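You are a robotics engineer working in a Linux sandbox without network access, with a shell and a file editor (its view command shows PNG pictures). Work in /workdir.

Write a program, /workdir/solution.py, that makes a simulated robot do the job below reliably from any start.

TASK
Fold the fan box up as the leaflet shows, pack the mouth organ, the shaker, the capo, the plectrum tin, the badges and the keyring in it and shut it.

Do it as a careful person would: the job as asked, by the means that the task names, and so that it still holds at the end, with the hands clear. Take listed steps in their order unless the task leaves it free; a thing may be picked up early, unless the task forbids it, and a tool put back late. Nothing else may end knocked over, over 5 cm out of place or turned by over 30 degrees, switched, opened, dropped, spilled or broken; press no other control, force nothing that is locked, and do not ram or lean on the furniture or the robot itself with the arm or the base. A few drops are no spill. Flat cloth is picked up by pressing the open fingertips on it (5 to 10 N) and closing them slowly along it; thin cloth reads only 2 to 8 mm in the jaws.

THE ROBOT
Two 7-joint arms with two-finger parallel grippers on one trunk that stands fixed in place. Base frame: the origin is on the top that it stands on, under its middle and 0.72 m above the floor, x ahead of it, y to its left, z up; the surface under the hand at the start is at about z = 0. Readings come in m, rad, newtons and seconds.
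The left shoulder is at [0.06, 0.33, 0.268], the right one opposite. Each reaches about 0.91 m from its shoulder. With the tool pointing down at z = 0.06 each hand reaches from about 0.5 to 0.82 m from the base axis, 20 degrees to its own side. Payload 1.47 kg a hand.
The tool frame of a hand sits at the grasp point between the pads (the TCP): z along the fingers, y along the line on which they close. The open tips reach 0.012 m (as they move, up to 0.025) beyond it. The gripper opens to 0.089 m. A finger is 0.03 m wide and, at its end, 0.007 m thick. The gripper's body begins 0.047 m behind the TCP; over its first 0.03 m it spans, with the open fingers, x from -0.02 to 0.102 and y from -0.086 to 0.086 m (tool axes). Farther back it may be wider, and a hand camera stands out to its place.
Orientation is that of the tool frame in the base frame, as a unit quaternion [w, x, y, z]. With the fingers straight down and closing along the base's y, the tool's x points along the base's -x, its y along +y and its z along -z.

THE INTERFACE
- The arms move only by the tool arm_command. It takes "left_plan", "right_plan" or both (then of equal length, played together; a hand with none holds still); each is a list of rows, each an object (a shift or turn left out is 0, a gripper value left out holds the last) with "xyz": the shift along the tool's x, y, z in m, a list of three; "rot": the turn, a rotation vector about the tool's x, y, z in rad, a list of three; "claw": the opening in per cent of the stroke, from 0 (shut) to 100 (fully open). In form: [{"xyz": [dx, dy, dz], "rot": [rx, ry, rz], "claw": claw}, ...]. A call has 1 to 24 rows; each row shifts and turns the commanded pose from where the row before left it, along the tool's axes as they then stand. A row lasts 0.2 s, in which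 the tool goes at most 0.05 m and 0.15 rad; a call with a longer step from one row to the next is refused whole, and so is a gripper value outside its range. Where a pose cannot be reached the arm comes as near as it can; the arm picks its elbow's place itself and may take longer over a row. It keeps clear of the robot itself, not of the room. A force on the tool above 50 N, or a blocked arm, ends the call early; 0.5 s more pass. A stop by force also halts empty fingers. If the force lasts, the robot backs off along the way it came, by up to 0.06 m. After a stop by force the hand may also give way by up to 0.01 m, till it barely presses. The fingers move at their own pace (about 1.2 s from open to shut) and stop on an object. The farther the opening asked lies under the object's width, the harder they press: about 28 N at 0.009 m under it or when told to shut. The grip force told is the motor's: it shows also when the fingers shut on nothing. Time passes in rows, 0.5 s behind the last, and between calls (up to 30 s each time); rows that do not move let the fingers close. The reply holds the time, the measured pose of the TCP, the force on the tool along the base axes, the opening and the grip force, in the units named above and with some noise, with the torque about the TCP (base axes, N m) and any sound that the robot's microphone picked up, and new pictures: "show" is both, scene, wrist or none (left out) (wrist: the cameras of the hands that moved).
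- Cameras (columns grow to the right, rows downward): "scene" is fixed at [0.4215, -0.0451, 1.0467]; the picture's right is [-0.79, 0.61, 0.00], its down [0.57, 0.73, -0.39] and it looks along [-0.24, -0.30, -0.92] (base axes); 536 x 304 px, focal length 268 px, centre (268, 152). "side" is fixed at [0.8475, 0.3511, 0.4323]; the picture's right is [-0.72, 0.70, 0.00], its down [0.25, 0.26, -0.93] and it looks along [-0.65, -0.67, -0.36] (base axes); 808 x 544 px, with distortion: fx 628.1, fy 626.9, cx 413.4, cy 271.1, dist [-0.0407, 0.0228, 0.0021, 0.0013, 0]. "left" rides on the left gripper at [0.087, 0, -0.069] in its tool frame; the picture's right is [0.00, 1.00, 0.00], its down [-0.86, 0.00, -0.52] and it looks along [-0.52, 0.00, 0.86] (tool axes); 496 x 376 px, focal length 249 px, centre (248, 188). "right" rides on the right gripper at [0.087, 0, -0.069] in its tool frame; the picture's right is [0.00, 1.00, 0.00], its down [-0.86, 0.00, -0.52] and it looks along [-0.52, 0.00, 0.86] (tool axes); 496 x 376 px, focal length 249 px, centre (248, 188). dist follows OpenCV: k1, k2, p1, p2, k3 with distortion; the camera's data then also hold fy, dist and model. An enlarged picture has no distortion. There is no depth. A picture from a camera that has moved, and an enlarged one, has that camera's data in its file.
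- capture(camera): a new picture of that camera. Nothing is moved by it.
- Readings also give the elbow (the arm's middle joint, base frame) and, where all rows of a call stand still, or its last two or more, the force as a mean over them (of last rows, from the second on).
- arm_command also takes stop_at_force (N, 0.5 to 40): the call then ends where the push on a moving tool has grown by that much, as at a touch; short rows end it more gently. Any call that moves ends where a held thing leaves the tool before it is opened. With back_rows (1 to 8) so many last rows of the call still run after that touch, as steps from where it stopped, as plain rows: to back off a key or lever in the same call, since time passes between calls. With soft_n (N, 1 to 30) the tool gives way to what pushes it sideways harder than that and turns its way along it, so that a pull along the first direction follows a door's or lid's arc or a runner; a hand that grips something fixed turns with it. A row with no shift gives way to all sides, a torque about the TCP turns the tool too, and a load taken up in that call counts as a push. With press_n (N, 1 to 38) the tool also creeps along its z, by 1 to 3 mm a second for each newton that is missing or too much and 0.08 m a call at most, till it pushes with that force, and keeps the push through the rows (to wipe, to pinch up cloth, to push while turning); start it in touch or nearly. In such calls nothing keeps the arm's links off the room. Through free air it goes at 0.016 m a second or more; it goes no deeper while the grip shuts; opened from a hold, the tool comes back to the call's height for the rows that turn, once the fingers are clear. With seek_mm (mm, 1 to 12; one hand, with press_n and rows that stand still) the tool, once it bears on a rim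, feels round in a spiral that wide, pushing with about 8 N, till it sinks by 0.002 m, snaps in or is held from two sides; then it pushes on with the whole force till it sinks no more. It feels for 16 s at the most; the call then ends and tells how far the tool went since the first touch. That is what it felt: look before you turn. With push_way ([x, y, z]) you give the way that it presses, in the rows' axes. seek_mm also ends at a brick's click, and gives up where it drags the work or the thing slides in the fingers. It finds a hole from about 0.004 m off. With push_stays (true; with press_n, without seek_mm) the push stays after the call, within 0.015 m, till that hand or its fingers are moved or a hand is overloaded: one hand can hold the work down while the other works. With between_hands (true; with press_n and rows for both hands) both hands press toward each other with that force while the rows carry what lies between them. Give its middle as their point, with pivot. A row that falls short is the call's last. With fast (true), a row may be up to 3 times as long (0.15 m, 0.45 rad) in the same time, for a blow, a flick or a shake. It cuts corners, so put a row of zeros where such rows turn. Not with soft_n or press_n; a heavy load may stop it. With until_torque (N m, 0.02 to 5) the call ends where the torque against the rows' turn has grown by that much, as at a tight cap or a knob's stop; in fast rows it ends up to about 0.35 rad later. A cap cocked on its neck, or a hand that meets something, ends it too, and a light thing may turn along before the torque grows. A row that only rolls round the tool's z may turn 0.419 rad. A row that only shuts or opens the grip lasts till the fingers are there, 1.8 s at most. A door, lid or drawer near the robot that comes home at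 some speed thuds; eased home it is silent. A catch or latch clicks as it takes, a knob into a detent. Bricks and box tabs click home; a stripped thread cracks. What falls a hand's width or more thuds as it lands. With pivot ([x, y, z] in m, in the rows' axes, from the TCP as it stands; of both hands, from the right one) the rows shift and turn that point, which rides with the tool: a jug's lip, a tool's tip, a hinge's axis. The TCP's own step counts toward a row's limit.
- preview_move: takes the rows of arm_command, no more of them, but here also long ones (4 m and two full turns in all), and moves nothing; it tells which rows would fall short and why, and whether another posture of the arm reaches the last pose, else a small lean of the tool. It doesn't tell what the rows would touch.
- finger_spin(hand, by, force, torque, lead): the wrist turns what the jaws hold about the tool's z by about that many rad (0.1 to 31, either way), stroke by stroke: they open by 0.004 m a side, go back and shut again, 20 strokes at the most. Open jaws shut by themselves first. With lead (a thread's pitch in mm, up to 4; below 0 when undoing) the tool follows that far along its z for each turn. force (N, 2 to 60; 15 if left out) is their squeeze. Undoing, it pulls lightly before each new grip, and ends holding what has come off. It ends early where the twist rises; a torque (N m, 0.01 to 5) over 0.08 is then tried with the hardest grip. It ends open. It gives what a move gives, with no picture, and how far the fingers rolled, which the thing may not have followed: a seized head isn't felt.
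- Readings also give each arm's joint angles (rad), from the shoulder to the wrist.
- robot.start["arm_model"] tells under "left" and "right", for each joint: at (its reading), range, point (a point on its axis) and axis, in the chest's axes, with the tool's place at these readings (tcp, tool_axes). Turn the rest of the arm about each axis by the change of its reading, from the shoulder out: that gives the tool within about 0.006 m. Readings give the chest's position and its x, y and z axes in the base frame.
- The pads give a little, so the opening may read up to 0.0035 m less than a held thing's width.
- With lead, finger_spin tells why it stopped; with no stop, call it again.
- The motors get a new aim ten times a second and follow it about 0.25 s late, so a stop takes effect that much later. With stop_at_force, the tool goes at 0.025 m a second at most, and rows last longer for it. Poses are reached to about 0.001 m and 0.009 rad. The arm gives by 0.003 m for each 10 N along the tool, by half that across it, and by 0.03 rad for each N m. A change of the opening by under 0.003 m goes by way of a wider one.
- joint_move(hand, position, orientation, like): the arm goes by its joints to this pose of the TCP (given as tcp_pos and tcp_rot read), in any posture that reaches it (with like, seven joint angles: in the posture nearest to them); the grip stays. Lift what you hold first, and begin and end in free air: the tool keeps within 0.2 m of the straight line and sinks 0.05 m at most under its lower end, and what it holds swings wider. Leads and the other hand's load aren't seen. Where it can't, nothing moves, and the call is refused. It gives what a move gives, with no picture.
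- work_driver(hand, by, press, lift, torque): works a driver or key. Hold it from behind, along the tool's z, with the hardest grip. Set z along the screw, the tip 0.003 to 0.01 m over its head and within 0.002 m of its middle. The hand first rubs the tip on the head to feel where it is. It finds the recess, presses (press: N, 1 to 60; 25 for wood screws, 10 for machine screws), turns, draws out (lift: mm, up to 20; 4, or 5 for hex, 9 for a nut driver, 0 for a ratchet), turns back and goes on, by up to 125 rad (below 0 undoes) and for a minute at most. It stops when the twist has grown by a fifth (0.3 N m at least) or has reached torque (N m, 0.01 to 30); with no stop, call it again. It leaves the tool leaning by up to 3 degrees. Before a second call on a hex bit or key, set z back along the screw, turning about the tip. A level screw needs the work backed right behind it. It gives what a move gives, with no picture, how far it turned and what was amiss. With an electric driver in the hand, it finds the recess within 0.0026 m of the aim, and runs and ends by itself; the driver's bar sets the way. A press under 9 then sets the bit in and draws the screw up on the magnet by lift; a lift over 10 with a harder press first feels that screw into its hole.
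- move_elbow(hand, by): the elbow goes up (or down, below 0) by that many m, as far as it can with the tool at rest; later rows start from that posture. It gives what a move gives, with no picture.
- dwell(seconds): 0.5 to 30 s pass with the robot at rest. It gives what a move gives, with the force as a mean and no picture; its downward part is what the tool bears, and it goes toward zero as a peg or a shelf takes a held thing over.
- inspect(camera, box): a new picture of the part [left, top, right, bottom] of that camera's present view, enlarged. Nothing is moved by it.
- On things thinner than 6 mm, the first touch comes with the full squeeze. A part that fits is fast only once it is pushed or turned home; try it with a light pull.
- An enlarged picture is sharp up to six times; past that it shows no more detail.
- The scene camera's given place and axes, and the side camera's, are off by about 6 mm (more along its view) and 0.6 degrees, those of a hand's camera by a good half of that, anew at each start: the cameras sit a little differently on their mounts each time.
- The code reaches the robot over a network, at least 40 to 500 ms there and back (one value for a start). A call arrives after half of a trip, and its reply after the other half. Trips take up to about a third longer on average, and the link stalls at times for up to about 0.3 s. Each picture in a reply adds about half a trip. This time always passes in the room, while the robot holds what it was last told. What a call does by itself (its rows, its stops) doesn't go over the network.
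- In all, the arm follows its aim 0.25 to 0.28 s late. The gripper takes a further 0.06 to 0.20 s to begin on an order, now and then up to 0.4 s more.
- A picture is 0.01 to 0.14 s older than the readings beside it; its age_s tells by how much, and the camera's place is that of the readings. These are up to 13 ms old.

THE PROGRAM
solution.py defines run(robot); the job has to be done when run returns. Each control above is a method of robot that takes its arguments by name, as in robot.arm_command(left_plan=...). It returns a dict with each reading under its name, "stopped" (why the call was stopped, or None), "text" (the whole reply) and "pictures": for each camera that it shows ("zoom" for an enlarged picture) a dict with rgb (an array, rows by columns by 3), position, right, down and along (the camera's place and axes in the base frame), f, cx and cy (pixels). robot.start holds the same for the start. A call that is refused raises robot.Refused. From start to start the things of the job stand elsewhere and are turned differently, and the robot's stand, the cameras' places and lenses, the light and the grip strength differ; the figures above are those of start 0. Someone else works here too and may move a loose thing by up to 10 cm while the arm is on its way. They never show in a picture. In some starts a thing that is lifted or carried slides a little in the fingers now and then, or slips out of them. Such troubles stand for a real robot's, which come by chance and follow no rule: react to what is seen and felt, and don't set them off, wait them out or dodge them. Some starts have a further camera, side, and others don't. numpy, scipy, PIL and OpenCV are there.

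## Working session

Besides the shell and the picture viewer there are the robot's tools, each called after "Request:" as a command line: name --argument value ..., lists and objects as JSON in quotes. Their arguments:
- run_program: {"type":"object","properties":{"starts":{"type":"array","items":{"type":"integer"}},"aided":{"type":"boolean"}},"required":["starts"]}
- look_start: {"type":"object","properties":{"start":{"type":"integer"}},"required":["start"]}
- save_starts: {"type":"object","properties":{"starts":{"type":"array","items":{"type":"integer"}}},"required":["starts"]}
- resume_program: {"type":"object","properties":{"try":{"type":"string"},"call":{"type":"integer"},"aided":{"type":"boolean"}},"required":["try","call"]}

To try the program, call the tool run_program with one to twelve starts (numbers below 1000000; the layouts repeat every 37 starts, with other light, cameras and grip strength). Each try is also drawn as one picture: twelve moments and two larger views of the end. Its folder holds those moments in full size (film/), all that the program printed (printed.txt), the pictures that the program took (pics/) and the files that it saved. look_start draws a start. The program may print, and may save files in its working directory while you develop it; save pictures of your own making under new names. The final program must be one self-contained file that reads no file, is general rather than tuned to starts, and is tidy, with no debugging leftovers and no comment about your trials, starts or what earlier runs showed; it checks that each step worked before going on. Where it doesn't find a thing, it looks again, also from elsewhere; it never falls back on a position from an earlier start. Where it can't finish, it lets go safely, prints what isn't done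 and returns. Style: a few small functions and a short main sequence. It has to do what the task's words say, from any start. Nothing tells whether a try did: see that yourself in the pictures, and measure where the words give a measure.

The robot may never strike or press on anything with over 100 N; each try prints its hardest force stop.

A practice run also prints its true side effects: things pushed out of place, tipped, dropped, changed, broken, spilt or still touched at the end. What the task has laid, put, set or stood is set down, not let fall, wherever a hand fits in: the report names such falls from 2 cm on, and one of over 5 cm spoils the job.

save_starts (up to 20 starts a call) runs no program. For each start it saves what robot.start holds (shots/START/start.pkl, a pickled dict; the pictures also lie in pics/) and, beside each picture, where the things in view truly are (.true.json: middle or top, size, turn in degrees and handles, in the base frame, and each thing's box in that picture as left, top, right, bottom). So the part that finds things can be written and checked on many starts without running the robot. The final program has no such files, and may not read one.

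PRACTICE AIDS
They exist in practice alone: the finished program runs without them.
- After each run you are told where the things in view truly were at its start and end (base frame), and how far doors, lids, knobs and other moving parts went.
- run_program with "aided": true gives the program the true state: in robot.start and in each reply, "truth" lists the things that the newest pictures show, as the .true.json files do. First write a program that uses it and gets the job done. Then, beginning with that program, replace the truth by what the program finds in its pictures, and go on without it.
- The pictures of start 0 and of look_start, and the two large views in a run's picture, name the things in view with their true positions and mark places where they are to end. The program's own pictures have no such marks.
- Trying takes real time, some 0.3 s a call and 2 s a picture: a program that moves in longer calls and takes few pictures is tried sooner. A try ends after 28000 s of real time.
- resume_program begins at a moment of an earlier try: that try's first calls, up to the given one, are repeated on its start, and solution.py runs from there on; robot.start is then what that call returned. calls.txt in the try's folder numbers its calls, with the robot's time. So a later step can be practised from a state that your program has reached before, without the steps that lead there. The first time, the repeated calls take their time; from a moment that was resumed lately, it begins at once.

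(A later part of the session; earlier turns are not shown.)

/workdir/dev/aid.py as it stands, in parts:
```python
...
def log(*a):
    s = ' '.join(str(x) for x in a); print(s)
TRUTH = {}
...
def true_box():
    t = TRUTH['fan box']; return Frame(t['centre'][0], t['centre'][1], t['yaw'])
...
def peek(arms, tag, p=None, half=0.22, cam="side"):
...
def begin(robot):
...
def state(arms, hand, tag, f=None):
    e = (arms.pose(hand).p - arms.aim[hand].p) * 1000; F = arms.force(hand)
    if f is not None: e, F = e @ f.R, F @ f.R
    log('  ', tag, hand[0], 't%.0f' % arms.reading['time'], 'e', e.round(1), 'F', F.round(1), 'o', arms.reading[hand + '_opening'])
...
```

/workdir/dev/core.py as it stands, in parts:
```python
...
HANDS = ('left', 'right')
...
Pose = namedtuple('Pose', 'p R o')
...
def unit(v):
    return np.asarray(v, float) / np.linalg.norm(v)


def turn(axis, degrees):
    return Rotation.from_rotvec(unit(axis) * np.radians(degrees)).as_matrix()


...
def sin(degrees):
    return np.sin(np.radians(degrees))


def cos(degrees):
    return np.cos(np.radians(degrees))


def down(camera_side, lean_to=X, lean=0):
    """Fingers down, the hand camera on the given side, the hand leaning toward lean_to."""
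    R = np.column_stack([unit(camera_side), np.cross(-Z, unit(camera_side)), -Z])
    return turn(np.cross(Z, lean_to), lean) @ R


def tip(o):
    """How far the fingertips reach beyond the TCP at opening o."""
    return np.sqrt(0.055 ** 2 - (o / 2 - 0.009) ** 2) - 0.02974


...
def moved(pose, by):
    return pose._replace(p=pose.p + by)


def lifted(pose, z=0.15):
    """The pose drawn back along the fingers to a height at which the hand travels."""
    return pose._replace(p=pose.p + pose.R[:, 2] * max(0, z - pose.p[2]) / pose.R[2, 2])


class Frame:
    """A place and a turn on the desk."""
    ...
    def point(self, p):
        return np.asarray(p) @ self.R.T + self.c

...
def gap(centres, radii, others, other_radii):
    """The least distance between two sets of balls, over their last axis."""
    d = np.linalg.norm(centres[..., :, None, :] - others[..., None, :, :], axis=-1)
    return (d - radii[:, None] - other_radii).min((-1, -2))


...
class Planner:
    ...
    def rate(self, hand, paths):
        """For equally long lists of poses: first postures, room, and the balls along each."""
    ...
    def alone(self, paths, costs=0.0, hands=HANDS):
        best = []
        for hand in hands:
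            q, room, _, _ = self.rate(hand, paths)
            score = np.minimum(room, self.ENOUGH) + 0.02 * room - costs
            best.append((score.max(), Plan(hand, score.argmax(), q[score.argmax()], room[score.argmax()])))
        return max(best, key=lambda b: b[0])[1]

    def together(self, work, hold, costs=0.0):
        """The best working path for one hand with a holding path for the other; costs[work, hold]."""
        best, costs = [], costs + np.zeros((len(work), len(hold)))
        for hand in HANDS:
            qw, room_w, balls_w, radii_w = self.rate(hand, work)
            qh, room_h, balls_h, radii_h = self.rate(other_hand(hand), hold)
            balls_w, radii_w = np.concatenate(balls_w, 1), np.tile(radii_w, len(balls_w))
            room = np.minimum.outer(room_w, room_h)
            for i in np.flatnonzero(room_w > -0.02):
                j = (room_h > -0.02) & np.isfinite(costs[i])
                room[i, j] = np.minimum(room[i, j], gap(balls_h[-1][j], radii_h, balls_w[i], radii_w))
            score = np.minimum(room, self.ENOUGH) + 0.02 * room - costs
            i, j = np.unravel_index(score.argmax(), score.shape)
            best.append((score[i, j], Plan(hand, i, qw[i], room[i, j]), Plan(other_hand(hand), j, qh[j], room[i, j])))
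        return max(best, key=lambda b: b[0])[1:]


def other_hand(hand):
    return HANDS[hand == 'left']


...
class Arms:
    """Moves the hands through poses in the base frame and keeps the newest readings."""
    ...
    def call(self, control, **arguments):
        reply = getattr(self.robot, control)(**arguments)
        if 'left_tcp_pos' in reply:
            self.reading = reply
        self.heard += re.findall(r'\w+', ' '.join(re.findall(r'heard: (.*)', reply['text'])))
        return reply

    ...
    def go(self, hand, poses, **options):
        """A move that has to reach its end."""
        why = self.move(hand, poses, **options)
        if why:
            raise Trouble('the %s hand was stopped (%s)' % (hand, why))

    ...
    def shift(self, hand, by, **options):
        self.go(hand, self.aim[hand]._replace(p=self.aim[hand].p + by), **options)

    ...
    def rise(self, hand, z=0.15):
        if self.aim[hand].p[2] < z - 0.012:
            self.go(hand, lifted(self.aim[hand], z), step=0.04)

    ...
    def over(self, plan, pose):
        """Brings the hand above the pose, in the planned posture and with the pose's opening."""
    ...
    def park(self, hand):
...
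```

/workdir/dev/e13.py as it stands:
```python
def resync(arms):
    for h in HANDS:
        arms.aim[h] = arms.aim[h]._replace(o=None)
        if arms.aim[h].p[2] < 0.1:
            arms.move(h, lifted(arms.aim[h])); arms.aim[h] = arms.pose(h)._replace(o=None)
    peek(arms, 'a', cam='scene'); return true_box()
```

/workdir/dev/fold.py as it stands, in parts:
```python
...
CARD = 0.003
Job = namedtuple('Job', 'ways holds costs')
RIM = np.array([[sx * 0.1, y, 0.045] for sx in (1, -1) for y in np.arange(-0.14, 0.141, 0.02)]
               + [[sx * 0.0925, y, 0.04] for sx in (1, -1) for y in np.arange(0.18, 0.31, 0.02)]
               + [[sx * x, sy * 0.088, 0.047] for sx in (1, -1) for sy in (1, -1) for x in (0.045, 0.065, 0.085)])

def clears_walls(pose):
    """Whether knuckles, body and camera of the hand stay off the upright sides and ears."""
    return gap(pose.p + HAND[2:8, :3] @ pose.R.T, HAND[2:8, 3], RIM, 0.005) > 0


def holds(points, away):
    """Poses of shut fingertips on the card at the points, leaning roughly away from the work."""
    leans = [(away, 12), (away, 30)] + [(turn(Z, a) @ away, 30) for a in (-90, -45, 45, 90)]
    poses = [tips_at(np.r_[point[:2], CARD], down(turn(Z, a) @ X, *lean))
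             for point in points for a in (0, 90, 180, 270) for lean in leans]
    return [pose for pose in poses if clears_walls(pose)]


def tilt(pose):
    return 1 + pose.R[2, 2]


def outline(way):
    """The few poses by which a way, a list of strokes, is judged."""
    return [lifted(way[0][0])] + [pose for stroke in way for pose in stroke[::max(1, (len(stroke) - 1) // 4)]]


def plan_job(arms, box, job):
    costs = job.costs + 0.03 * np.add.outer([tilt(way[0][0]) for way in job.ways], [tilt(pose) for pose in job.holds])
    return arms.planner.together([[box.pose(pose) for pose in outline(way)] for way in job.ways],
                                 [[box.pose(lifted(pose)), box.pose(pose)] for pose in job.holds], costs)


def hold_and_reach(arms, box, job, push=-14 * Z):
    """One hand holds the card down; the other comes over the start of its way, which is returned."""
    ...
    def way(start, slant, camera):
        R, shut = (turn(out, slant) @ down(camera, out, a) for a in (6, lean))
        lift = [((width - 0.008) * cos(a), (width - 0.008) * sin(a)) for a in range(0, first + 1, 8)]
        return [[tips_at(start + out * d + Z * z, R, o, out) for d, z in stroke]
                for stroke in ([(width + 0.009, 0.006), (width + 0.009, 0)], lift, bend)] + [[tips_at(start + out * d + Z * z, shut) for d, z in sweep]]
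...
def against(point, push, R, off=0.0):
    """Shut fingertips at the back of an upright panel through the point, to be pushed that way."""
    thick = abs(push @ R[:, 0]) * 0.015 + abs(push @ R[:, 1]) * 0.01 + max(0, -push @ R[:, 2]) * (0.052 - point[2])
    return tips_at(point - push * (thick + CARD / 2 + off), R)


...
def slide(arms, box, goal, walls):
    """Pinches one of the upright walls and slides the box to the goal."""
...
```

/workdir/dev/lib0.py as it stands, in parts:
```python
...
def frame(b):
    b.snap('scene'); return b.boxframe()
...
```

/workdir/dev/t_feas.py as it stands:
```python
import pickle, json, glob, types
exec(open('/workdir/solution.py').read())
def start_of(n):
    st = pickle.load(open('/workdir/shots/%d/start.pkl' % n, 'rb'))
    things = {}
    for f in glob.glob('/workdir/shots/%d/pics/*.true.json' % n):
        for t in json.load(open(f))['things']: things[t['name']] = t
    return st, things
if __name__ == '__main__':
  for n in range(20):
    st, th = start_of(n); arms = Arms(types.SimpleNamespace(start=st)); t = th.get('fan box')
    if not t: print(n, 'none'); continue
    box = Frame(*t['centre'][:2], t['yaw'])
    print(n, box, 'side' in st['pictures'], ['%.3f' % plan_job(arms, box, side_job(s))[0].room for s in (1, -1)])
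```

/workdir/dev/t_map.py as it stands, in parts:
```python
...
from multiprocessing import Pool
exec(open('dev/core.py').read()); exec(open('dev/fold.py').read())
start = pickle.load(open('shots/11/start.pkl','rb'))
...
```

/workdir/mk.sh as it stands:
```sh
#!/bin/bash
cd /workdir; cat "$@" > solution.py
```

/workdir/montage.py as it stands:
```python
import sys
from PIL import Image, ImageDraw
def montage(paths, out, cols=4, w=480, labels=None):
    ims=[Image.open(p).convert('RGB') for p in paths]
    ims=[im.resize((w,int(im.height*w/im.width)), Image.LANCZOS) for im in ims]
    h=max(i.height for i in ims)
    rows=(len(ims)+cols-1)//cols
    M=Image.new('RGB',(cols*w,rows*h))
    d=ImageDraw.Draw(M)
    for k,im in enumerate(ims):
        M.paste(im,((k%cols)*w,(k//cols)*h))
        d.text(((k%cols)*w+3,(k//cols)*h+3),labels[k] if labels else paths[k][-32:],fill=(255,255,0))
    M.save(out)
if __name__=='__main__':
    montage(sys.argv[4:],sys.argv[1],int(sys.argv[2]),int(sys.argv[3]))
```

```bash
cd /workdir && python - <<'E'
s=open('dev/fold.py').read()
s=s.replace('''def clears_walls(pose):''','''BACK = np.array([[x, 0.0915, z] for x in np.arange(-0.09, 0.091, 0.03) for z in np.arange(0.04, 0.23, 0.03)])


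def clears_walls(pose, walls=RIM):''').replace("HAND[2:8, 3], RIM, 0.005) > 0","HAND[2:8, 3], walls, 0.005) > 0")
s=s.replace("def holds(points, away):","def holds(points, away, walls=RIM):").replace("if clears_walls(pose)]","if clears_walls(pose, walls)]")
s+='''

def on_lid(wall, lid, flap=0, s=0.0, off=0.0):
    """The point s along the flap and off outside it, at these angles of the three rear creases."""
    angles = np.cumsum([wall, lid, flap, -90])
    y, z = np.array([0.051, 0.1731, s, off]) @ np.column_stack([cos(angles), sin(angles)])
    return np.array([0, 0.0915 + y, CARD / 2 + z])


def back_job():
    """Held by its flap, the lid has its crease broken and then draws the back wall up."""
    def held(camera, slant, wall, lid, lean):
        R = turn(X, lean) @ turn(Y, slant) @ down(camera * X)
        return Pose(on_lid(wall, lid, 90 + lean - wall - lid, 0.042), R, 0)
    steps = [(0, 0, 0), (1, 12, 4), (2, 24, 8), (3, 36, 12), (15, 28, 12), (30, 20, 14), (45, 14, 18), (60, 12, 25), (74, 10, 32), (87, 10, 40)]
    ways = [[[held(camera, slant, *step) for step in steps]] for camera in (1, -1) for slant in (0, -20, 20)]
    return Job(ways, holds([(x, y) for x in (-0.035, 0.035) for y in (0, 0.025)], -Y, np.vstack([RIM, BACK])), 0)


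def raise_back(arms, box):
    hand, (path,) = hold_and_reach(arms, box, back_job(), -20 * Z)
    arms.grip(hand, 0.085)
    arms.go(hand, moved(path[0], box.R @ [0, 0.012, 0])._replace(o=0.085))
    arms.go(hand, path[0]._replace(o=0.03), step=0.003)
    arms.grip(hand, 0)
    for pose in path[1:]:
        arms.go(hand, pose, step=0.015, rest=2); state(arms, hand, 'back', box); peek(arms, 'back', box.point([0, 0.15, 0.08]), 0.3)
    arms.go(hand, path[-2:-4:-1] + [path[-4]._replace(R=path[-5].R)])
    arms.grip(hand, 0.085)
    arms.rise(hand, 0.3)
    arms.rise(other_hand(hand))
'''
open('dev/fold.py','w').write(s)
E
cat > dev/pack.py <<'E'


# ---------------------------------------------------------------- packing

Item = namedtuple('Item', 'name size slot')
ITEMS = [Item('shaker', (0.07, 0.034, 0.02), (0.0, -0.037, 90)), Item('capo', (0.074, 0.032, 0.017), (-0.004, 0.043, 90)),
         Item('mouth organ', (0.104, 0.03, 0.022), (-0.055, 0.03, 90)), Item('keyring', (0.046, 0.038, 0.019), (-0.052, -0.052, 90)),
         Item('plectrum tin', (0.06, 0.035, 0.016), (0.052, -0.038, 0)), Item('badges', (0.048, 0.048, 0.018), (0.05, 0.03, 0))]


def pack(arms, box, item, place, bottom):
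    """Carries the item from its place to its slot and sets it down there."""
    width, slot = item.size[1], Frame(*box.point([*item.slot[:2], 0])[:2], box.yaw + item.slot[2])
    def grip(frame, camera, floor, o): return frame.pose(Pose(Z * (floor + 0.005 + tip(width)), down(camera * X), o))
    ways = [[grip(place, a, bottom, width + 0.03), grip(slot, b, CARD, None)] for a in (1, -1) for b in (1, -1)]
    ways = [way for way in ways if (way[1].R[:, 0] @ box.R)[1] < 0.5]
    paths = [[lifted(a), a, lifted(a), lifted(b)._replace(o=width), b._replace(o=width)] for a, b in ways]
    plan = arms.planner.alone(paths)
    hand, (take, put) = plan.hand, ways[plan.index]
    log('  pack', item.name, hand, plan.index, 'room %.3f' % plan.room)
    arms.park(other_hand(hand))
    arms.over(plan, take)
    idle = arms.call('dwell', seconds=1)[hand + '_mean force']
    arms.go(hand, take)
    o = arms.grip(hand, 0)
    arms.go(hand, lifted(take, 0.1)._replace(o=None), carrying=True)
    log('   o', o, 'weight', np.round(np.array(arms.call('dwell', seconds=1)[hand + '_mean force']) - idle, 2))
    arms.go(hand, [lifted(put, 0.1), lifted(put, put.p[2] + 0.025)], carrying=True)
    arms.go(hand, put, step=0.006, rest=2, carrying=True); state(arms, hand, 'put', box)
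    arms.grip(hand, width + 0.006)
    arms.rise(hand)
E
cat > dev/e25.py <<'E'
def look(arms, box, tag):
    peek(arms, tag, box.point([0, 0.05, 0.05]), 0.3)
    if 'fan box' not in TRUTH: peek(arms, tag, cam='scene')
    return true_box()
def run(robot):
    arms = begin(robot); box = resync(arms)
    things = dict(TRUTH)
    raise_back(arms, box); box = look(arms, box, 'raised')
    goal = Frame(0.335, 0.1, 8); slide(arms, box, goal, [((0, -0.0883), -Y)]); box = look(arms, goal, 'slid')
    for item in ITEMS:
        t = things[item.name]
        pack(arms, box, item, Frame(*t['centre'][:2], t['yaw']), 0.008)
    for h in HANDS: arms.park(h)
    box = look(arms, box, 'packed')
E
./mk.sh dev/core.py dev/aid.py dev/fold.py dev/pack.py dev/e13.py dev/e25.py
python - <<'E'
exec(open('/workdir/dev/t_feas.py').read().split("if __name__")[0])
st, th = start_of(6); arms = Arms(types.SimpleNamespace(start=st))
for k in ('shaker','capo','mouth organ','keyring','plectrum tin','badges','gift board'): print(th[k])
j=back_job(); print(len(j.holds))
for b in [(0.282,0.07,-25),(0.335,0.1,8),(0.33,0.03,0)]: print(b, plan_job(arms, Frame(*b), j))
E
```

```text
{'name': 'shaker', 'centre': [0.339, -0.169, 0.018], 'size': [0.07, 0.034, 0.02], 'yaw': -40.0, 'tilt': 0, 'foot_top_z': [0.008, 0.028], 'box': [140, 41, 189, 100]}
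{'name': 'capo', 'centre': [0.284, -0.228, 0.017], 'size': [0.074, 0.032, 0.017], 'yaw': -45.0, 'tilt': 0, 'foot_top_z': [0.008, 0.025], 'box': [81, 0, 139, 57]}
{'name': 'mouth organ', 'centre': [0.229, -0.286, 0.019], 'size': [0.104, 0.03, 0.022], 'yaw': -41.0, 'tilt': 0, 'foot_top_z': [0.008, 0.03], 'box': [13, 0, 53, 18]}
{'name': 'keyring', 'centre': [0.364, -0.303, 0.018], 'size': [0.046, 0.038, 0.019], 'yaw': -39.0, 'tilt': 0, 'foot_top_z': [0.008, 0.027], 'box': [49, 68, 95, 115]}
{'name': 'plectrum tin', 'centre': [0.31, -0.361, 0.016], 'size': [0.06, 0.035, 0.016], 'yaw': -46.0, 'tilt': 0, 'foot_top_z': [0.008, 0.024], 'box': [0, 18, 38, 74]}
{'name': 'badges', 'centre': [0.419, -0.244, 0.017], 'size': [0.048, 0.048, 0.018], 'yaw': -43.0, 'tilt': 0, 'foot_top_z': [0.008, 0.026], 'box': [105, 113, 142, 146]}
{'name': 'gift board', 'centre': [0.317, -0.258, 0.004], 'size': [0.21, 0.25, 0.008], 'yaw': -43.0, 'tilt': 0, 'foot_top_z': [0.0, 0.008], 'box': [0, 0, 219, 162]}
54
(0.282, 0.07, -25) (Plan(hand='left', index=np.int64(0), q=array([-0.0732, -0.2727, -0.    ,  2.5635, -0.0001,  0.8509, -0.5095]), room=np.float64(0.049313004327756836)), Plan(hand='right', index=np.int64(45), q=array([ 0.5796, -0.0559,  0.0904,  2.4219,  0.7719,  0.7567,  0.5367]), room=np.float64(0.049313004327756836)))
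(0.335, 0.1, 8) (Plan(hand='left', index=np.int64(2), q=array([-0.2743, -0.2399, -0.0043,  2.498 , -0.0514,  1.2299, -0.1131]), room=np.float64(0.03579800644628739)), Plan(hand='right', index=np.int64(5), q=array([ 0.932 , -0.0086,  0.0384,  2.3393,  0.2288,  0.6681, -2.4807]), room=np.float64(0.03579800644628739)))
(0.33, 0.03, 0) (Plan(hand='left', index=np.int64(2), q=array([-0.039 , -0.1497, -0.0016,  2.4088, -0.015 ,  1.2314, -0.0331]), room=np.float64(0.03302779909947156)), Plan(hand='right', index=np.int64(10), q=array([ 0.8881, -0.2071,  0.0174,  2.5545,  0.2225,  0.6404,  2.3077]), room=np.float64(0.03302779909947156)))
```

```bash
cd /workdir && python - <<'E'
s=open('dev/e25.py').read()
s=s.replace("things = dict(TRUTH)","things = {n: dict(centre=c, yaw=y) for n, c, y in [('shaker',(0.339,-0.169),-40),('capo',(0.284,-0.228),-45),('mouth organ',(0.229,-0.286),-41),('keyring',(0.364,-0.303),-39),('plectrum tin',(0.31,-0.361),-46),('badges',(0.419,-0.244),-43)]}")
open('dev/e25.py','w').write(s)
E
./mk.sh dev/core.py dev/aid.py dev/fold.py dev/pack.py dev/e13.py dev/e25.py
```

```text
(no output)
```

Request:
resume_program --try "runs/050_start6" --call 347 --aided true

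```text
start 6: the program ran to its end; ended at 811 s after 115 calls; force stops 0; side effects: none; picture: runs/053_start6/film.png
truly, at the start (base frame, m): fan box middle [0.312, 0.184, 0.002], turned 51.0 degrees; mouth organ middle [0.229, -0.286, 0.019], turned -41.0 degrees; fan box inside top [0.311, 0.185, 0.003], turned 51.0 degrees; shaker middle [0.339, -0.169, 0.018], turned -40.0 degrees; capo middle [0.284, -0.228, 0.017], turned -45.0 degrees; plectrum tin middle [0.31, -0.361, 0.016], turned -46.0 degrees; badges middle [0.419, -0.244, 0.017], turned -43.0 degrees; keyring middle [0.364, -0.303, 0.018], turned -39.0 degrees; fan box left front ear middle [0.325, 0.015, 0.002], turned to -0.0 degrees (shut 90.0, open 0.0); fan box inner wall middle [0.447, 0.073, 0.002], turned to 0.0 degrees (shut 90.0, open 0.0); fan box wall top middle [0.425, 0.091, 0.002], turned to -0.0 degrees (shut 90.0, open 0.0); fan box front wall middle [0.403, 0.109, 0.002], turned to -0.0 degrees (shut 90.0, open 0.0); fan box left side middle [0.234, 0.09, 0.002], turned to 0.0 degrees (shut 90.0, open 0.0); gift board middle [0.317, -0.258, 0.004], turned -43.0 degrees; lead tester power switch middle [0.025, -0.578, 0.122], turned to -0.0 degrees (shut 0.0, open 50.0); fan box right front ear middle [0.48, 0.203, 0.002], turned to -0.0 degrees (shut 90.0, open 0.0)
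truly, at the end (base frame, m): fan box middle [0.335, 0.101, 0.002], turned 8.0 degrees; mouth organ middle [0.278, 0.123, 0.014], turned -82.0 degrees; fan box inside top [0.335, 0.102, 0.003], turned 8.0 degrees; shaker middle [0.342, 0.066, 0.013], turned -81.0 degrees; capo middle [0.325, 0.142, 0.012], turned -82.0 degrees; plectrum tin middle [0.392, 0.071, 0.011], turned 8.0 degrees; badges middle [0.349, -0.227, 0.017], turned -43.0 degrees; keyring middle [0.292, 0.042, 0.013], turned -82.0 degrees; fan box lid flap middle [0.296, 0.374, 0.152], turned to 43.5 degrees (shut 90.0, open 0.0); fan box right lid wing middle [0.395, 0.307, 0.096], turned to 101.3 degrees (shut 90.0, open 0.0); fan box lid middle [0.306, 0.304, 0.078], turned to 11.5 degrees (shut 90.0, open 0.0); fan box left lid wing middle [0.221, 0.282, 0.096], turned to 101.5 degrees (shut 90.0, open 0.0); gift board middle [0.317, -0.258, 0.004], turned -43.0 degrees; lead tester power switch middle [0.025, -0.578, 0.122], turned to -0.0 degrees (shut 0.0, open 50.0); fan box right back ear middle [0.39, 0.201, 0.027], turned to 83.6 degrees (shut 90.0, open 0.0); fan box back wall middle [0.319, 0.214, 0.013], turned to 26.7 degrees (shut 90.0, open 0.0)
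truly, parts that move: fan box left front ear turns from 90 (shut) to 0 (open) degrees: -0 at the start, -0 to 89.6 on the way, 89.6 at the end; fan box inner wall turns from 90 (shut) to 0 (open) degrees: 0 at the start, 0 to 95.5 on the way, 94.3 at the end; fan box wall top turns from 90 (shut) to 0 (open) degrees: -0 at the start, -0 to 85.2 on the way, 84.8 at the end; fan box front wall turns from 90 (shut) to 0 (open) degrees: -0 at the start, -0 to 89.6 on the way, 89.5 at the end; fan box left side turns from 90 (shut) to 0 (open) degrees: 0 at the start, 0 to 90.1 on the way, 88.9 at the end; lead tester power switch turns from 0 (shut) to 50 (open) degrees: -0 at the start, -0 to -0 on the way, -0 at the end; fan box right front ear turns from 90 (shut) to 0 (open) degrees: -0 at the start, -0 to -0 on the way, -0 at the end; fan box lid flap turns from 90 (shut) to 0 (open) degrees: 43.1 at the start, 29.6 to 90.1 on the way, 43.5 at the end
   a [0.282, 0.07] -25.0 lbe=82 llw=102 lf=43 rlw=101
  plan left 0 45 room 0.049
   back l t634 e [0.4 1.3 0.4] F [-0.2  3.1  0.7] o 0.0031
   back [0.282, 0.07] -25.0 bw=5 fw=90 iw=94 l=7 lf=82 rbe=83 rs=90 wt=85
   back l t636 e [0.1 2.  0.7] F [-0.5  6.4  2.2] o 0.0031
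   back [0.282, 0.07] -25.0 bw=9 fw=90 iw=94 l=14 lf=75 rbe=83 rs=90 wt=85
   back l t639 e [-0.1  0.4  1.7] F [-1.3  4.2  2.9] o 0.0026
   back [0.282, 0.07] -25.0 bw=5 fw=90 iw=94 l=33 lf=64 rbe=83 rs=90 wt=85
   back l t641 e [-0.   0.  -0.7] F [-1.  -0.  -0.8] o 0.0026
   back [0.283, 0.07] -25.0 bw=12 fw=90 iw=94 l=32 lf=58 rbe=83 rs=90 wt=85
   back l t643 e [ 1.  -1.5 -0.7] F [-0.6 -2.2 -2.7] o 0.0035
   back [0.283, 0.07] -25.0 bw=23 fw=90 iw=94 l=29 lf=52 rbe=83 rs=90 wt=85
   back l t646 e [ 1.3 -0.6 -1.4] F [-1.1 -1.9 -3.7] o 0.0035
   back [0.283, 0.071] -26.0 bw=36 fw=90 iw=94 l=26 lf=46 rbe=85 rs=89 wt=85
   back l t648 e [ 0.9 -0.9 -1.2] F [-2.4 -0.2 -2.3] o 0.0035
   back [0.283, 0.071] -26.0 bw=50 fw=90 iw=94 l=25 lf=39 rbe=86 rs=89 wt=85
   back l t651 e [ 0.7 -0.4 -2.6] F [-2.7  0.2 -2.4] o 0.0035
   back [0.284, 0.071] -26.0 bw=62 fw=90 iw=94 l=26 lf=34 rbe=88 rs=89 wt=85
   back l t653 e [-0.1 -0.4 -1. ] F [ 0.1  1.1 -4. ] o 0.0035
   back [0.284, 0.071] -26.0 bw=79 fw=90 iw=94 l=21 lf=30 rbe=89 rs=89 wt=85
   raised [0.282, 0.068] -26.0 fw=90 iw=94 lfe=90 llw=102 lf=44 rbe=84 rs=89 wt=85
  slide left 0 room 0.070
   slid [0.335, 0.101] 8.0 bw=27 fw=90 iw=94 lbe=82 ls=89 rbe=84 rs=89 wt=85
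  pack shaker left 0 room 0.065
   o 0.034 weight [-0.01 -0.41 -0.06]
   put l t696 e [-1.2  0.5  0.1] F [-0.   0.  -0.5] o 0.034
  pack capo left 0 room 0.052
   o 0.0318 weight [-0.29  0.24 -0.3 ]
   put l t718 e [ 0.  -1.4  0.7] F [-0.  -0.4  1.9] o 0.0318
  pack mouth organ left 0 room 0.000
   o 0.03 weight [ 0.12 -0.08 -0.67]
   put l t740 e [1.1 0.7 0.3] F [ 0.  -0.  -0.1] o 0.03
  pack keyring right 0 room 0.052
   o 0.0374 weight [ 0.15 -0.12 -0.17]
   put r t762 e [0.9 0.4 0.2] F [ 0.1  0.3 -0. ] o 0.0374
  pack plectrum tin right 3 room 0.012
   o 0.0353 weight [-0.16  0.28 -0.16]
   put r t786 e [-0.   0.4  0. ] F [-0.1  0.1 -0.1] o 0.0353
  pack badges right 3 room 0.064
   o 0.0 weight [-0.09 -0.04 -0.13]
   put r t806 e [0.4 0.6 0.6] F [ 0.1 -0.1  0. ] o 0.0
   packed [0.335, 0.101] 8.0 bw=27 llw=102 l=12 lf=44 rbe=84 rlw=101
```

```bash
cd /workdir && tail -1 runs/053_start6/calls.txt
cat > dev/shut.py <<'E'


# ---------------------------------------------------------------- shutting

def shut_job():
    """The rear fingertip swings the lid over. Then the front one comes down on the flap and tucks it in."""
    def rear(wall, lid):
        return on_lid(wall, lid, 0, -0.018, CARD / 2)

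    def prongs(camera, slant, point, lean, o):
        R = turn(X, lean) @ turn(Y, slant) @ down(camera * X)
        return Pose(point - R @ [0, -camera * o / 2, tip(o)], R, o)

    def astride(wall, lid, flap):
        chord = rear(wall, lid) - on_lid(wall, lid, flap, 0.026, CARD / 2)
        return rear(wall, lid), np.degrees(np.arctan2(chord[2], chord[1])), np.linalg.norm(chord)
    swing = [(rear(wall, lid), -lean, 0.085) for wall, lid, lean in
             ((15, 0, 45), (28, 4, 45), (40, 7, 45), (52, 10, 40), (64, 12, 35), (76, 14, 30), (86, 18, 30), (88, 28, 30), (88, 38, 30))]
    swing += [astride(88, lid, 47) for lid in (42, 52, 62)]
    tuck = [astride(*angles) for angles in ((88, 66, 60), (88, 69, 75), (88, 72, 90), (88, 75, 102), (88, 78, 102), (88, 81, 98))]
    home = [(rear(89, lid), lean, 0.036) for lid, lean in ((82, 20), (85, 5), (91, 0))]
    ways = [[[prongs(camera, slant, *step) for step in steps] for steps in (swing, tuck, home)] for camera in (1, -1) for slant in (0, -15, 15)]
    stops = [against(np.array([0, 0.0925, 0.03]), -Y, down(turn(Z, a) @ X, lean_to, lean))
             for a in (0, 90, 180, 270) for lean_to, lean in ((Y, 8), (unit([1, 0.4, 0]), 25), (unit([-1, 0.4, 0]), 25))]
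    return Job(ways, stops, 0)


def shut(arms, box):
    job = shut_job(); F = box.point([0, 0.0, 0.09])
    work, hold = plan_job(arms, box, job._replace(ways=[way[1:] for way in job.ways]))
    swing, tuck, home = ([box.pose(pose) for pose in stroke] for stroke in job.ways[work.index])
    first = arms.planner.alone([outline([swing, tuck, home])], hands=[work.hand])
    log('  plan', work.hand, work.index, hold.index, 'room %.3f %.3f' % (work.room, first.room))
    hand, stop = work.hand, box.pose(job.holds[hold.index])
    def show(tag): state(arms, hand, tag, box); peek(arms, tag, F, 0.25)
    arms.park(hold.hand)
    arms.over(first, lifted(moved(swing[0], box.R @ Y * 0.03), 0.25))
    arms.go(hand, [moved(swing[0], box.R @ Y * 0.03), swing[0]])
    for k in range(1, len(swing)):
        arms.go(hand, swing[k], step=0.015)
        if k % 2: show('swing')
    arms.over(hold, moved(stop, box.R @ Y * 0.025))
    arms.go(hold.hand, moved(stop, box.R @ Y * 0.025))
    arms.go(hold.hand, stop, step=0.006, rest=2); state(arms, hold.hand, 'stop', box); show('backed')
    for pose in tuck + home:
        arms.go(hand, pose, step=0.008, rest=2); state(arms, hold.hand, 'stop', box); show('tuck')
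    arms.rise(hand); show('up')
    arms.shift(hold.hand, box.R @ Y * 0.02, step=0.006); arms.rise(hold.hand); show('free')
    arms.call('dwell', seconds=10); show('later')
E
cat > dev/e26.py <<'E'
def run(robot):
    arms = begin(robot); box = resync(arms)
    shut(arms, box)
E
./mk.sh dev/core.py dev/aid.py dev/fold.py dev/pack.py dev/shut.py dev/e13.py dev/e26.py
python - <<'E'
exec(open('/workdir/dev/t_feas.py').read().split("if __name__")[0])
st, th = start_of(6); arms = Arms(types.SimpleNamespace(start=st))
j=shut_job()
for st_ in j.ways[0]:
    for p in st_: print(p.p.round(3), p.R[:,2].round(2), round(p.o,3))
for b in [(0.335,0.1,8),(0.33,0.03,0),(0.33,0.05,-15)]:
    box=Frame(*b); w,h=plan_job(arms, box, j._replace(ways=[w[1:] for w in j.ways]))
    print(b,w.hand,w.index,w.room,h.index,[[round(r,3) for r in arms.planner.rate(hh,[outline([[box.pose(p) for p in s] for s in way]) for way in j.ways])[1]] for hh in HANDS])
E
```

```text
462 811.3 s inspect
[0.    0.271 0.093] [ 0.   -0.71 -0.71] 0.085
[0.    0.249 0.146] [ 0.   -0.71 -0.71] 0.085
[0.    0.217 0.187] [ 0.   -0.71 -0.71] 0.085
[0.    0.173 0.216] [ 0.   -0.64 -0.77] 0.085
[0.    0.126 0.233] [ 0.   -0.57 -0.82] 0.085
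[0.    0.075 0.239] [ 0.   -0.5  -0.87] 0.085
[0.    0.029 0.237] [ 0.   -0.5  -0.87] 0.085
[ 0.    -0.003  0.226] [ 0.   -0.5  -0.87] 0.085
[ 0.    -0.027  0.212] [ 0.   -0.5  -0.87] 0.085
[ 0.    -0.016  0.202] [ 0.   -0.38 -0.93] 0.042
[ 0.    -0.04   0.181] [ 0.   -0.21 -0.98] 0.042
[ 0.    -0.06   0.156] [ 0.   -0.04 -1.  ] 0.042
[ 0.    -0.069  0.142] [ 0.    0.17 -0.99] 0.04
[ 0.    -0.075  0.13 ] [ 0.    0.38 -0.93] 0.037
[ 0.    -0.08   0.118] [ 0.    0.57 -0.82] 0.034
[ 0.    -0.083  0.106] [ 0.    0.72 -0.7 ] 0.031
[ 0.    -0.086  0.096] [ 0.    0.75 -0.66] 0.031
[ 0.    -0.088  0.088] [ 0.    0.75 -0.66] 0.032
[ 0.    -0.086  0.095] [ 0.    0.34 -0.94] 0.036
[ 0.    -0.082  0.093] [ 0.    0.09 -1.  ] 0.036
[ 0.    -0.081  0.079] [ 0.  0. -1.] 0.036
(0.335, 0.1, 8) right 0 0.03321666668561321 0 [[np.float64(-0.046), np.float64(-0.084), np.float64(0.062), np.float64(-0.098), np.float64(-0.1), np.float64(-0.118)], [np.float64(-0.805), np.float64(-0.852), np.float64(-0.491), np.float64(-0.805), np.float64(-0.584), np.float64(-0.491)]]
(0.33, 0.03, 0) right 0 0.04012884544185529 0 [[np.float64(-0.019), np.float64(-0.071), np.float64(0.041), np.float64(-0.115), np.float64(-0.113), np.float64(-0.372)], [np.float64(-0.4), np.float64(-0.57), np.float64(-0.376), np.float64(-0.377), np.float64(-0.572), np.float64(-0.376)]]
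(0.33, 0.05, -15) right 2 0.06284929982304083 0 [[np.float64(-0.024), np.float64(-0.058), np.float64(0.068), np.float64(-0.094), np.float64(-0.085), np.float64(-0.312)], [np.float64(-0.342), np.float64(-0.849), np.float64(-0.564), np.float64(-0.597), np.float64(-0.68), np.float64(-0.766)]]
```

```bash
cd /workdir && python - <<'E'
s=open('dev/core.py').read()
s=s.replace("def together(self, work, hold, costs=0.0):","def together(self, work, hold, costs=0.0, shared=1):")
s=s.replace("""            room = np.minimum.outer(room_w, room_h)
""","""            balls_h, radii_h = np.concatenate(balls_h[-shared:], 1), np.tile(radii_h, shared)
            room = np.minimum.outer(room_w, room_h)
""").replace("gap(balls_h[-1][j], radii_h","gap(balls_h[j], radii_h")
open('dev/core.py','w').write(s)
E
cat > dev/shut.py <<'E'


# ---------------------------------------------------------------- shutting

def tuck_ways():
    """Astride the lid's front crease, one fingertip lowers the lid while the other tucks the flap in."""
    def rear(wall, lid):
        return on_lid(wall, lid, 0, -0.018, CARD / 2)

    def prongs(camera, slant, point, lean, o):
        R = turn(X, lean) @ turn(Y, slant) @ down(camera * X)
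        return Pose(point - R @ [0, -camera * o / 2, tip(o)], R, o)

    def astride(wall, lid, flap):
        chord = rear(wall, lid) - on_lid(wall, lid, flap, 0.026, CARD / 2)
        return rear(wall, lid), np.degrees(np.arctan2(chord[2], chord[1])), np.linalg.norm(chord)
    take = [astride(88, lid, flap) for lid, flap in ((54, 62), (64, 55))]
    tuck = [astride(88, lid, flap) for lid, flap in ((66, 62), (69, 75), (72, 90), (75, 102), (78, 102), (81, 98))]
    home = [(rear(89, lid), lean, 0.036) for lid, lean in ((82, 20), (85, 5), (91, 0))]
    return [[[prongs(camera, slant, *step) for step in steps] for steps in (take, tuck, home)]
            for camera in (1, -1) for slant in (0, -15, 15)]


def swing_ways():
    """Shut fingertips swing the lid over from behind, and then stand behind the back wall."""
    def behind(R, wall, lid, s):
        return Pose(on_lid(wall, lid, 0, s - 0.1731, 0.011) - R[:, 2] * tip(0), R, 0)
    steps = ((15, 0, 0.163), (28, 4, 0.163), (40, 7, 0.163), (52, 10, 0.158), (64, 12, 0.143), (76, 14, 0.125),
             (86, 18, 0.108), (88, 30, 0.105), (88, 45, 0.105), (88, 60, 0.105))
    turns = [turn(Y, slant) @ down(camera, Y, 35) for camera in (X, -X, Y) for slant in (0, -15, 15, -30, 30)]
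    return [[[behind(R, *step) for step in steps], [against(np.array([0, 0.0925, 0.03]), -Y, R)]] for R in turns]


def plan_shut(arms, box):
    tucks, swings = tuck_ways(), swing_ways()
    costs = 0.03 * np.add.outer([tilt(way[-1][-1]) for way in tucks], [tilt(way[0][0]) for way in swings])
    work, hold = arms.planner.together([[box.pose(p) for p in outline(way)] for way in tucks],
                                       [[box.pose(p) for p in [lifted(way[0][0])] + way[0][::3] + way[1]] for way in swings], costs, 2)
    return work, hold, [[box.pose(p) for p in stroke] for stroke in tucks[work.index] + swings[hold.index]]


def shut(arms, box):
    work, hold, (take, tuck, home, swing, (stop,)) = plan_shut(arms, box)
    F, back = box.point([0, 0.0, 0.09]), box.R @ Y
    log('  plan', work.hand, work.index, hold.index, 'room %.3f' % work.room)
    def show(tag, hand): state(arms, hand, tag, box); peek(arms, tag, F, 0.25)
    arms.park(work.hand)
    arms.over(hold, lifted(moved(swing[0], back * 0.03), 0.2))
    arms.go(hold.hand, [moved(swing[0], back * 0.03), swing[0]])
    for k in range(1, len(swing)):
        arms.go(hold.hand, swing[k], step=0.015)
        if k % 2: show('swing', hold.hand)
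    arms.over(work, lifted(take[0], 0.24))
    arms.go(work.hand, take, step=0.015); show('taken', work.hand)
    arms.go(hold.hand, [moved(swing[-1], 0.12 * back), moved(stop, back * 0.025)])
    arms.go(hold.hand, stop, step=0.006, rest=2); show('backed', hold.hand)
    for pose in tuck + home:
        arms.go(work.hand, pose, step=0.008, rest=2); state(arms, hold.hand, 'stop', box); show('tuck', work.hand)
    arms.rise(work.hand); show('up', hold.hand)
    arms.shift(hold.hand, back * 0.02, step=0.006); arms.rise(hold.hand); show('free', hold.hand)
    arms.call('dwell', seconds=10); show('later', hold.hand)
E
./mk.sh dev/core.py dev/aid.py dev/fold.py dev/pack.py dev/shut.py dev/e13.py dev/e26.py
python - <<'E'
exec(open('/workdir/dev/t_feas.py').read().split("if __name__")[0])
st, th = start_of(6); arms = Arms(types.SimpleNamespace(start=st))
for b in [(0.335,0.1,8),(0.33,0.03,0),(0.33,0.05,-15),(0.29,0.09,-25),(0.35,0.1,-10),(0.35,0.15,0)]:
    w,h,_=plan_shut(arms,Frame(*b)); print(b,w.hand,w.index,h.index,round(w.room,3))
E
```

```text
(0.335, 0.1, 8) right 0 14 0.016
(0.33, 0.03, 0) right 2 11 0.016
(0.33, 0.05, -15) right 2 8 0.022
(0.29, 0.09, -25) right 2 11 0.016
(0.35, 0.1, -10) right 2 8 0.022
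(0.35, 0.15, 0) right 2 11 0.016
```

Request:
resume_program --try "runs/053_start6" --call 462 --aided true

```text
start 6: the program ran to its end; ended at 884 s after 53 calls; force stops 0; side effects: none; picture: runs/054_start6/film.png
truly, at the start (base frame, m): fan box middle [0.312, 0.184, 0.002], turned 51.0 degrees; mouth organ middle [0.229, -0.286, 0.019], turned -41.0 degrees; fan box inside top [0.311, 0.185, 0.003], turned 51.0 degrees; shaker middle [0.339, -0.169, 0.018], turned -40.0 degrees; capo middle [0.284, -0.228, 0.017], turned -45.0 degrees; plectrum tin middle [0.31, -0.361, 0.016], turned -46.0 degrees; badges middle [0.419, -0.244, 0.017], turned -43.0 degrees; keyring middle [0.364, -0.303, 0.018], turned -39.0 degrees; fan box left front ear middle [0.325, 0.015, 0.002], turned to -0.0 degrees (shut 90.0, open 0.0); fan box inner wall middle [0.447, 0.073, 0.002], turned to 0.0 degrees (shut 90.0, open 0.0); fan box wall top middle [0.425, 0.091, 0.002], turned to -0.0 degrees (shut 90.0, open 0.0); fan box front wall middle [0.403, 0.109, 0.002], turned to -0.0 degrees (shut 90.0, open 0.0); fan box left side middle [0.234, 0.09, 0.002], turned to 0.0 degrees (shut 90.0, open 0.0); gift board middle [0.317, -0.258, 0.004], turned -43.0 degrees; lead tester power switch middle [0.025, -0.578, 0.122], turned to -0.0 degrees (shut 0.0, open 50.0); fan box right front ear middle [0.48, 0.203, 0.002], turned to -0.0 degrees (shut 90.0, open 0.0)
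truly, at the end (base frame, m): fan box middle [0.336, 0.099, 0.002], turned 8.0 degrees; mouth organ middle [0.279, 0.122, 0.014], turned -82.0 degrees; fan box inside top [0.336, 0.1, 0.003], turned 8.0 degrees; shaker middle [0.343, 0.064, 0.013], turned -81.0 degrees; capo middle [0.327, 0.141, 0.012], turned -82.0 degrees; plectrum tin middle [0.393, 0.069, 0.011], turned 8.0 degrees; badges middle [0.348, -0.226, 0.017], turned -42.0 degrees; keyring middle [0.293, 0.041, 0.013], turned -82.0 degrees; fan box wall top middle [0.348, 0.011, 0.053], turned to 84.9 degrees (shut 90.0, open 0.0); fan box lid flap middle [0.347, 0.019, 0.03], turned to 86.9 degrees (shut 90.0, open 0.0); fan box inner wall middle [0.348, 0.015, 0.028], turned to 94.2 degrees (shut 90.0, open 0.0); fan box front wall middle [0.349, 0.008, 0.027], turned to 89.5 degrees (shut 90.0, open 0.0); fan box lid middle [0.336, 0.106, 0.052], turned to 92.8 degrees (shut 90.0, open 0.0); fan box left lid wing middle [0.249, 0.09, 0.032], turned to 100.9 degrees (shut 90.0, open 0.0); fan box right lid wing middle [0.423, 0.114, 0.032], turned to 100.8 degrees (shut 90.0, open 0.0); fan box left side middle [0.241, 0.086, 0.027], turned to 89.3 degrees (shut 90.0, open 0.0)
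truly, parts that move: fan box left front ear turns from 90 (shut) to 0 (open) degrees: -0 at the start, -0 to -0 on the way, -0 at the end; fan box inner wall turns from 90 (shut) to 0 (open) degrees: 0 at the start, 0 to 95.4 on the way, 94.2 at the end; fan box wall top turns from 90 (shut) to 0 (open) degrees: -0 at the start, -0 to 85.2 on the way, 84.9 at the end; fan box front wall turns from 90 (shut) to 0 (open) degrees: -0 at the start, -0 to 89.6 on the way, 89.5 at the end; fan box left side turns from 90 (shut) to 0 (open) degrees: 0 at the start, 0 to 90.1 on the way, 89.3 at the end; lead tester power switch turns from 0 (shut) to 50 (open) degrees: -0 at the start, -0 to -0 on the way, -0 at the end; fan box right front ear turns from 90 (shut) to 0 (open) degrees: -0 at the start, -0 to -0 on the way, -0 at the end; fan box lid flap turns from 90 (shut) to 0 (open) degrees: 43.1 at the start, 29.8 to 92.2 on the way, 86.9 at the end
[0.336, 0.096] 7.0 bw=90 llw=102 l=52 lf=44 rbe=90 rlw=101 rs=89 wt=85
   taken r t841 e [0.  0.  0.8] F [-0.3  0.6  0.9] o 0.0409
   taken [0.336, 0.097] 7.0 bw=90 fw=90 iw=94 llw=102 l=63 lf=51 rlw=101 wt=85
   backed l t845 e [-0.3  0.8 -0.7] F [0.4 0.  0.2] o 0.0
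   backed [0.336, 0.097] 7.0 bw=90 fw=90 iw=94 lbe=90 l=63 lf=51 rbe=90 wt=85
   stop l t848 e [-0.2  0.8 -0.7] F [-0.3 -0.4  0.1] o 0.0
   tuck r t848 e [-0.7 -0.5  0.2] F [ 0.4 -0.2  0.7] o 0.04
   tuck [0.336, 0.097] 7.0 bw=87 fw=90 iw=94 lbe=89 l=69 lf=51 rbe=89 wt=85
   stop l t850 e [-0.2  1.  -0.7] F [ 0.1  1.  -0.3] o 0.0
   tuck r t850 e [-0.4 -0.3  0.8] F [-0.1 -1.3  0.5] o 0.0371
   tuck [0.336, 0.098] 8.0 bw=86 fw=90 iw=94 lbe=89 l=74 lf=60 rbe=89 wt=85
   stop l t852 e [-0.1  1.2 -1.1] F [-0.2  2.3 -0.1] o 0.0
   tuck r t852 e [ 0.1 -1.2 -0.2] F [ 0.6 -3.2  1.4] o 0.0343
   tuck [0.336, 0.099] 8.0 bw=86 fw=90 iw=94 lbe=89 l=77 lf=74 rbe=89 wt=85
   stop l t855 e [ 0.   1.5 -1. ] F [-0.2  3.5 -0.1] o 0.0
   tuck r t855 e [-0.1 -1.9 -0.3] F [-0.3 -3.5  1.4] o 0.0311
   tuck [0.336, 0.1] 8.0 bw=86 fw=90 iw=94 lbe=89 l=78 lf=90 rbe=89 wt=85
   stop l t857 e [-0.   1.3 -1. ] F [-0.2  3.3  0.2] o 0.0
   tuck r t857 e [-0.1 -1.5 -0.6] F [-0.3 -3.2  0.7] o 0.0307
   tuck [0.336, 0.1] 8.0 bw=86 fw=90 iw=94 lbe=89 l=81 lf=92 rbe=89 wt=85
   stop l t860 e [ 0.   0.8 -1. ] F [0.1 2.  0.2] o 0.0
   tuck r t860 e [ 0.4 -0.3  0.2] F [-1.2 -2.2  0.8] o 0.0335
   tuck [0.336, 0.1] 8.0 bw=87 fw=90 iw=94 lbe=89 l=82 lf=92 rbe=89 wt=85
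   stop l t862 e [-0.2  0.6 -0.8] F [-0.1  0.1  0. ] o 0.0
   tuck r t862 e [ 0.4  1.  -0.2] F [0.5 1.1 1.3] o 0.0362
   tuck [0.336, 0.099] 8.0 bw=87 fw=89 iw=94 lbe=89 l=84 lf=92 rbe=89 wt=85
   stop l t864 e [-0.2  0.6 -0.8] F [ 0.1 -0.3  0.1] o 0.0
   tuck r t864 e [-0.5  0.2 -1. ] F [-0.1 -0.4  0.6] o 0.0362
   tuck [0.336, 0.099] 8.0 bw=87 fw=89 iw=94 lbe=89 l=87 lf=91 rbe=89 wt=85
   stop l t866 e [-0.2  0.6 -0.8] F [-0.3 -0.1  0.4] o 0.0
   tuck r t866 e [ 0.4  0.1 -0.8] F [ 0.5 -0.3  1.4] o 0.0362
   tuck [0.336, 0.099] 8.0 bw=88 fw=90 iw=94 lbe=90 l=93 lf=87 rbe=90 wt=85
   up l t868 e [-0.2  0.5 -0.8] F [0.4 0.6 0.5] o 0.0
   up [0.336, 0.099] 8.0 bw=88 fw=90 iw=94 lbe=90 l=93 lf=87 rbe=90 wt=85
   free l t872 e [0.4 1.4 0.4] F [-0.8  0.2 -0.1] o 0.0
   free [0.336, 0.099] 8.0 fw=90 iw=94 llw=101 ls=89 l=93 lf=87 rlw=101 wt=85
   later l t883 e [0.6 1.1 0. ] F [0.1 0.1 0. ] o 0.0
   later [0.336, 0.099] 8.0 fw=90 iw=94 llw=101 ls=89 l=93 lf=87 rlw=101 wt=85
```

```bash
cd /workdir
head -14 runs/054_start6/printed.txt; ls runs/054_start6/*.png | tr '\n' ' '; python montage.py pics/m.png 4 450 $(ls runs/054_start6/0*.png | sed -n '2p;4p;6p;7p;8p;11p;13p;20p')
```

```text
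   a [0.335, 0.1] 8.0 bw=27 llw=102 l=11 lf=44 rbe=84 rlw=101
  plan right 0 14 room 0.016
   swing l t819 e [ 0.7 -1.7 -0.1] F [-0.5  0.5  0.1] o 0.0
   swing [0.335, 0.1] 8.0 bw=27 lbe=82 llw=102 l=11 lf=44 rbe=84 rlw=101 rs=89
   swing l t823 e [-0.  -0.7 -0.7] F [ 0.2  0.1 -0.5] o 0.0
   swing [0.335, 0.1] 8.0 bw=48 lbe=86 llw=102 l=17 lf=44 rbe=86 rlw=101 rs=89
   swing l t826 e [-0.5 -0.1  0.6] F [-0.7  0.3  0.2] o 0.0
   swing [0.335, 0.1] 8.0 bw=70 lbe=88 llw=102 l=24 lf=44 rbe=88 rlw=101 rs=89
   swing l t829 e [-1.3 -0.1 -0. ] F [ 0.5  0.8 -1.4] o 0.0
   swing [0.335, 0.1] 8.0 bw=90 lbe=90 llw=102 l=27 lf=44 rbe=90 rlw=101 rs=89
   swing l t832 e [ 0.3 -0.3  0.8] F [0.2 1.5 0.6] o 0.0
   swing [0.336, 0.096] 7.0 bw=90 llw=102 l=52 lf=44 rbe=90 rlw=101 rs=89 wt=85
   taken r t841 e [0.  0.  0.8] F [-0.3  0.6  0.9] o 0.0409
   taken [0.336, 0.097] 7.0 bw=90 fw=90 iw=94 llw=102 l=63 lf=51 rlw=101 wt=85
runs/054_start6/0808_a.png runs/054_start6/0819_swing.png runs/054_start6/0822_swing.png runs/054_start6/0826_swing.png runs/054_start6/0829_swing.png runs/054_start6/0832_swing.png runs/054_start6/0840_taken.png runs/054_start6/0845_backed.png runs/054_start6/0847_tuck.png runs/054_start6/0849_tuck.png runs/054_start6/0852_tuck.png runs/054_start6/0855_tuck.png runs/054_start6/0857_tuck.png runs/054_start6/0859_tuck.png runs/054_start6/0862_tuck.png runs/054_start6/0864_tuck.png runs/054_start6/0866_tuck.png runs/054_start6/0868_up.png runs/054_start6/0871_free.png runs/054_start6/0883_later.png runs/054_start6/film.png 
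```

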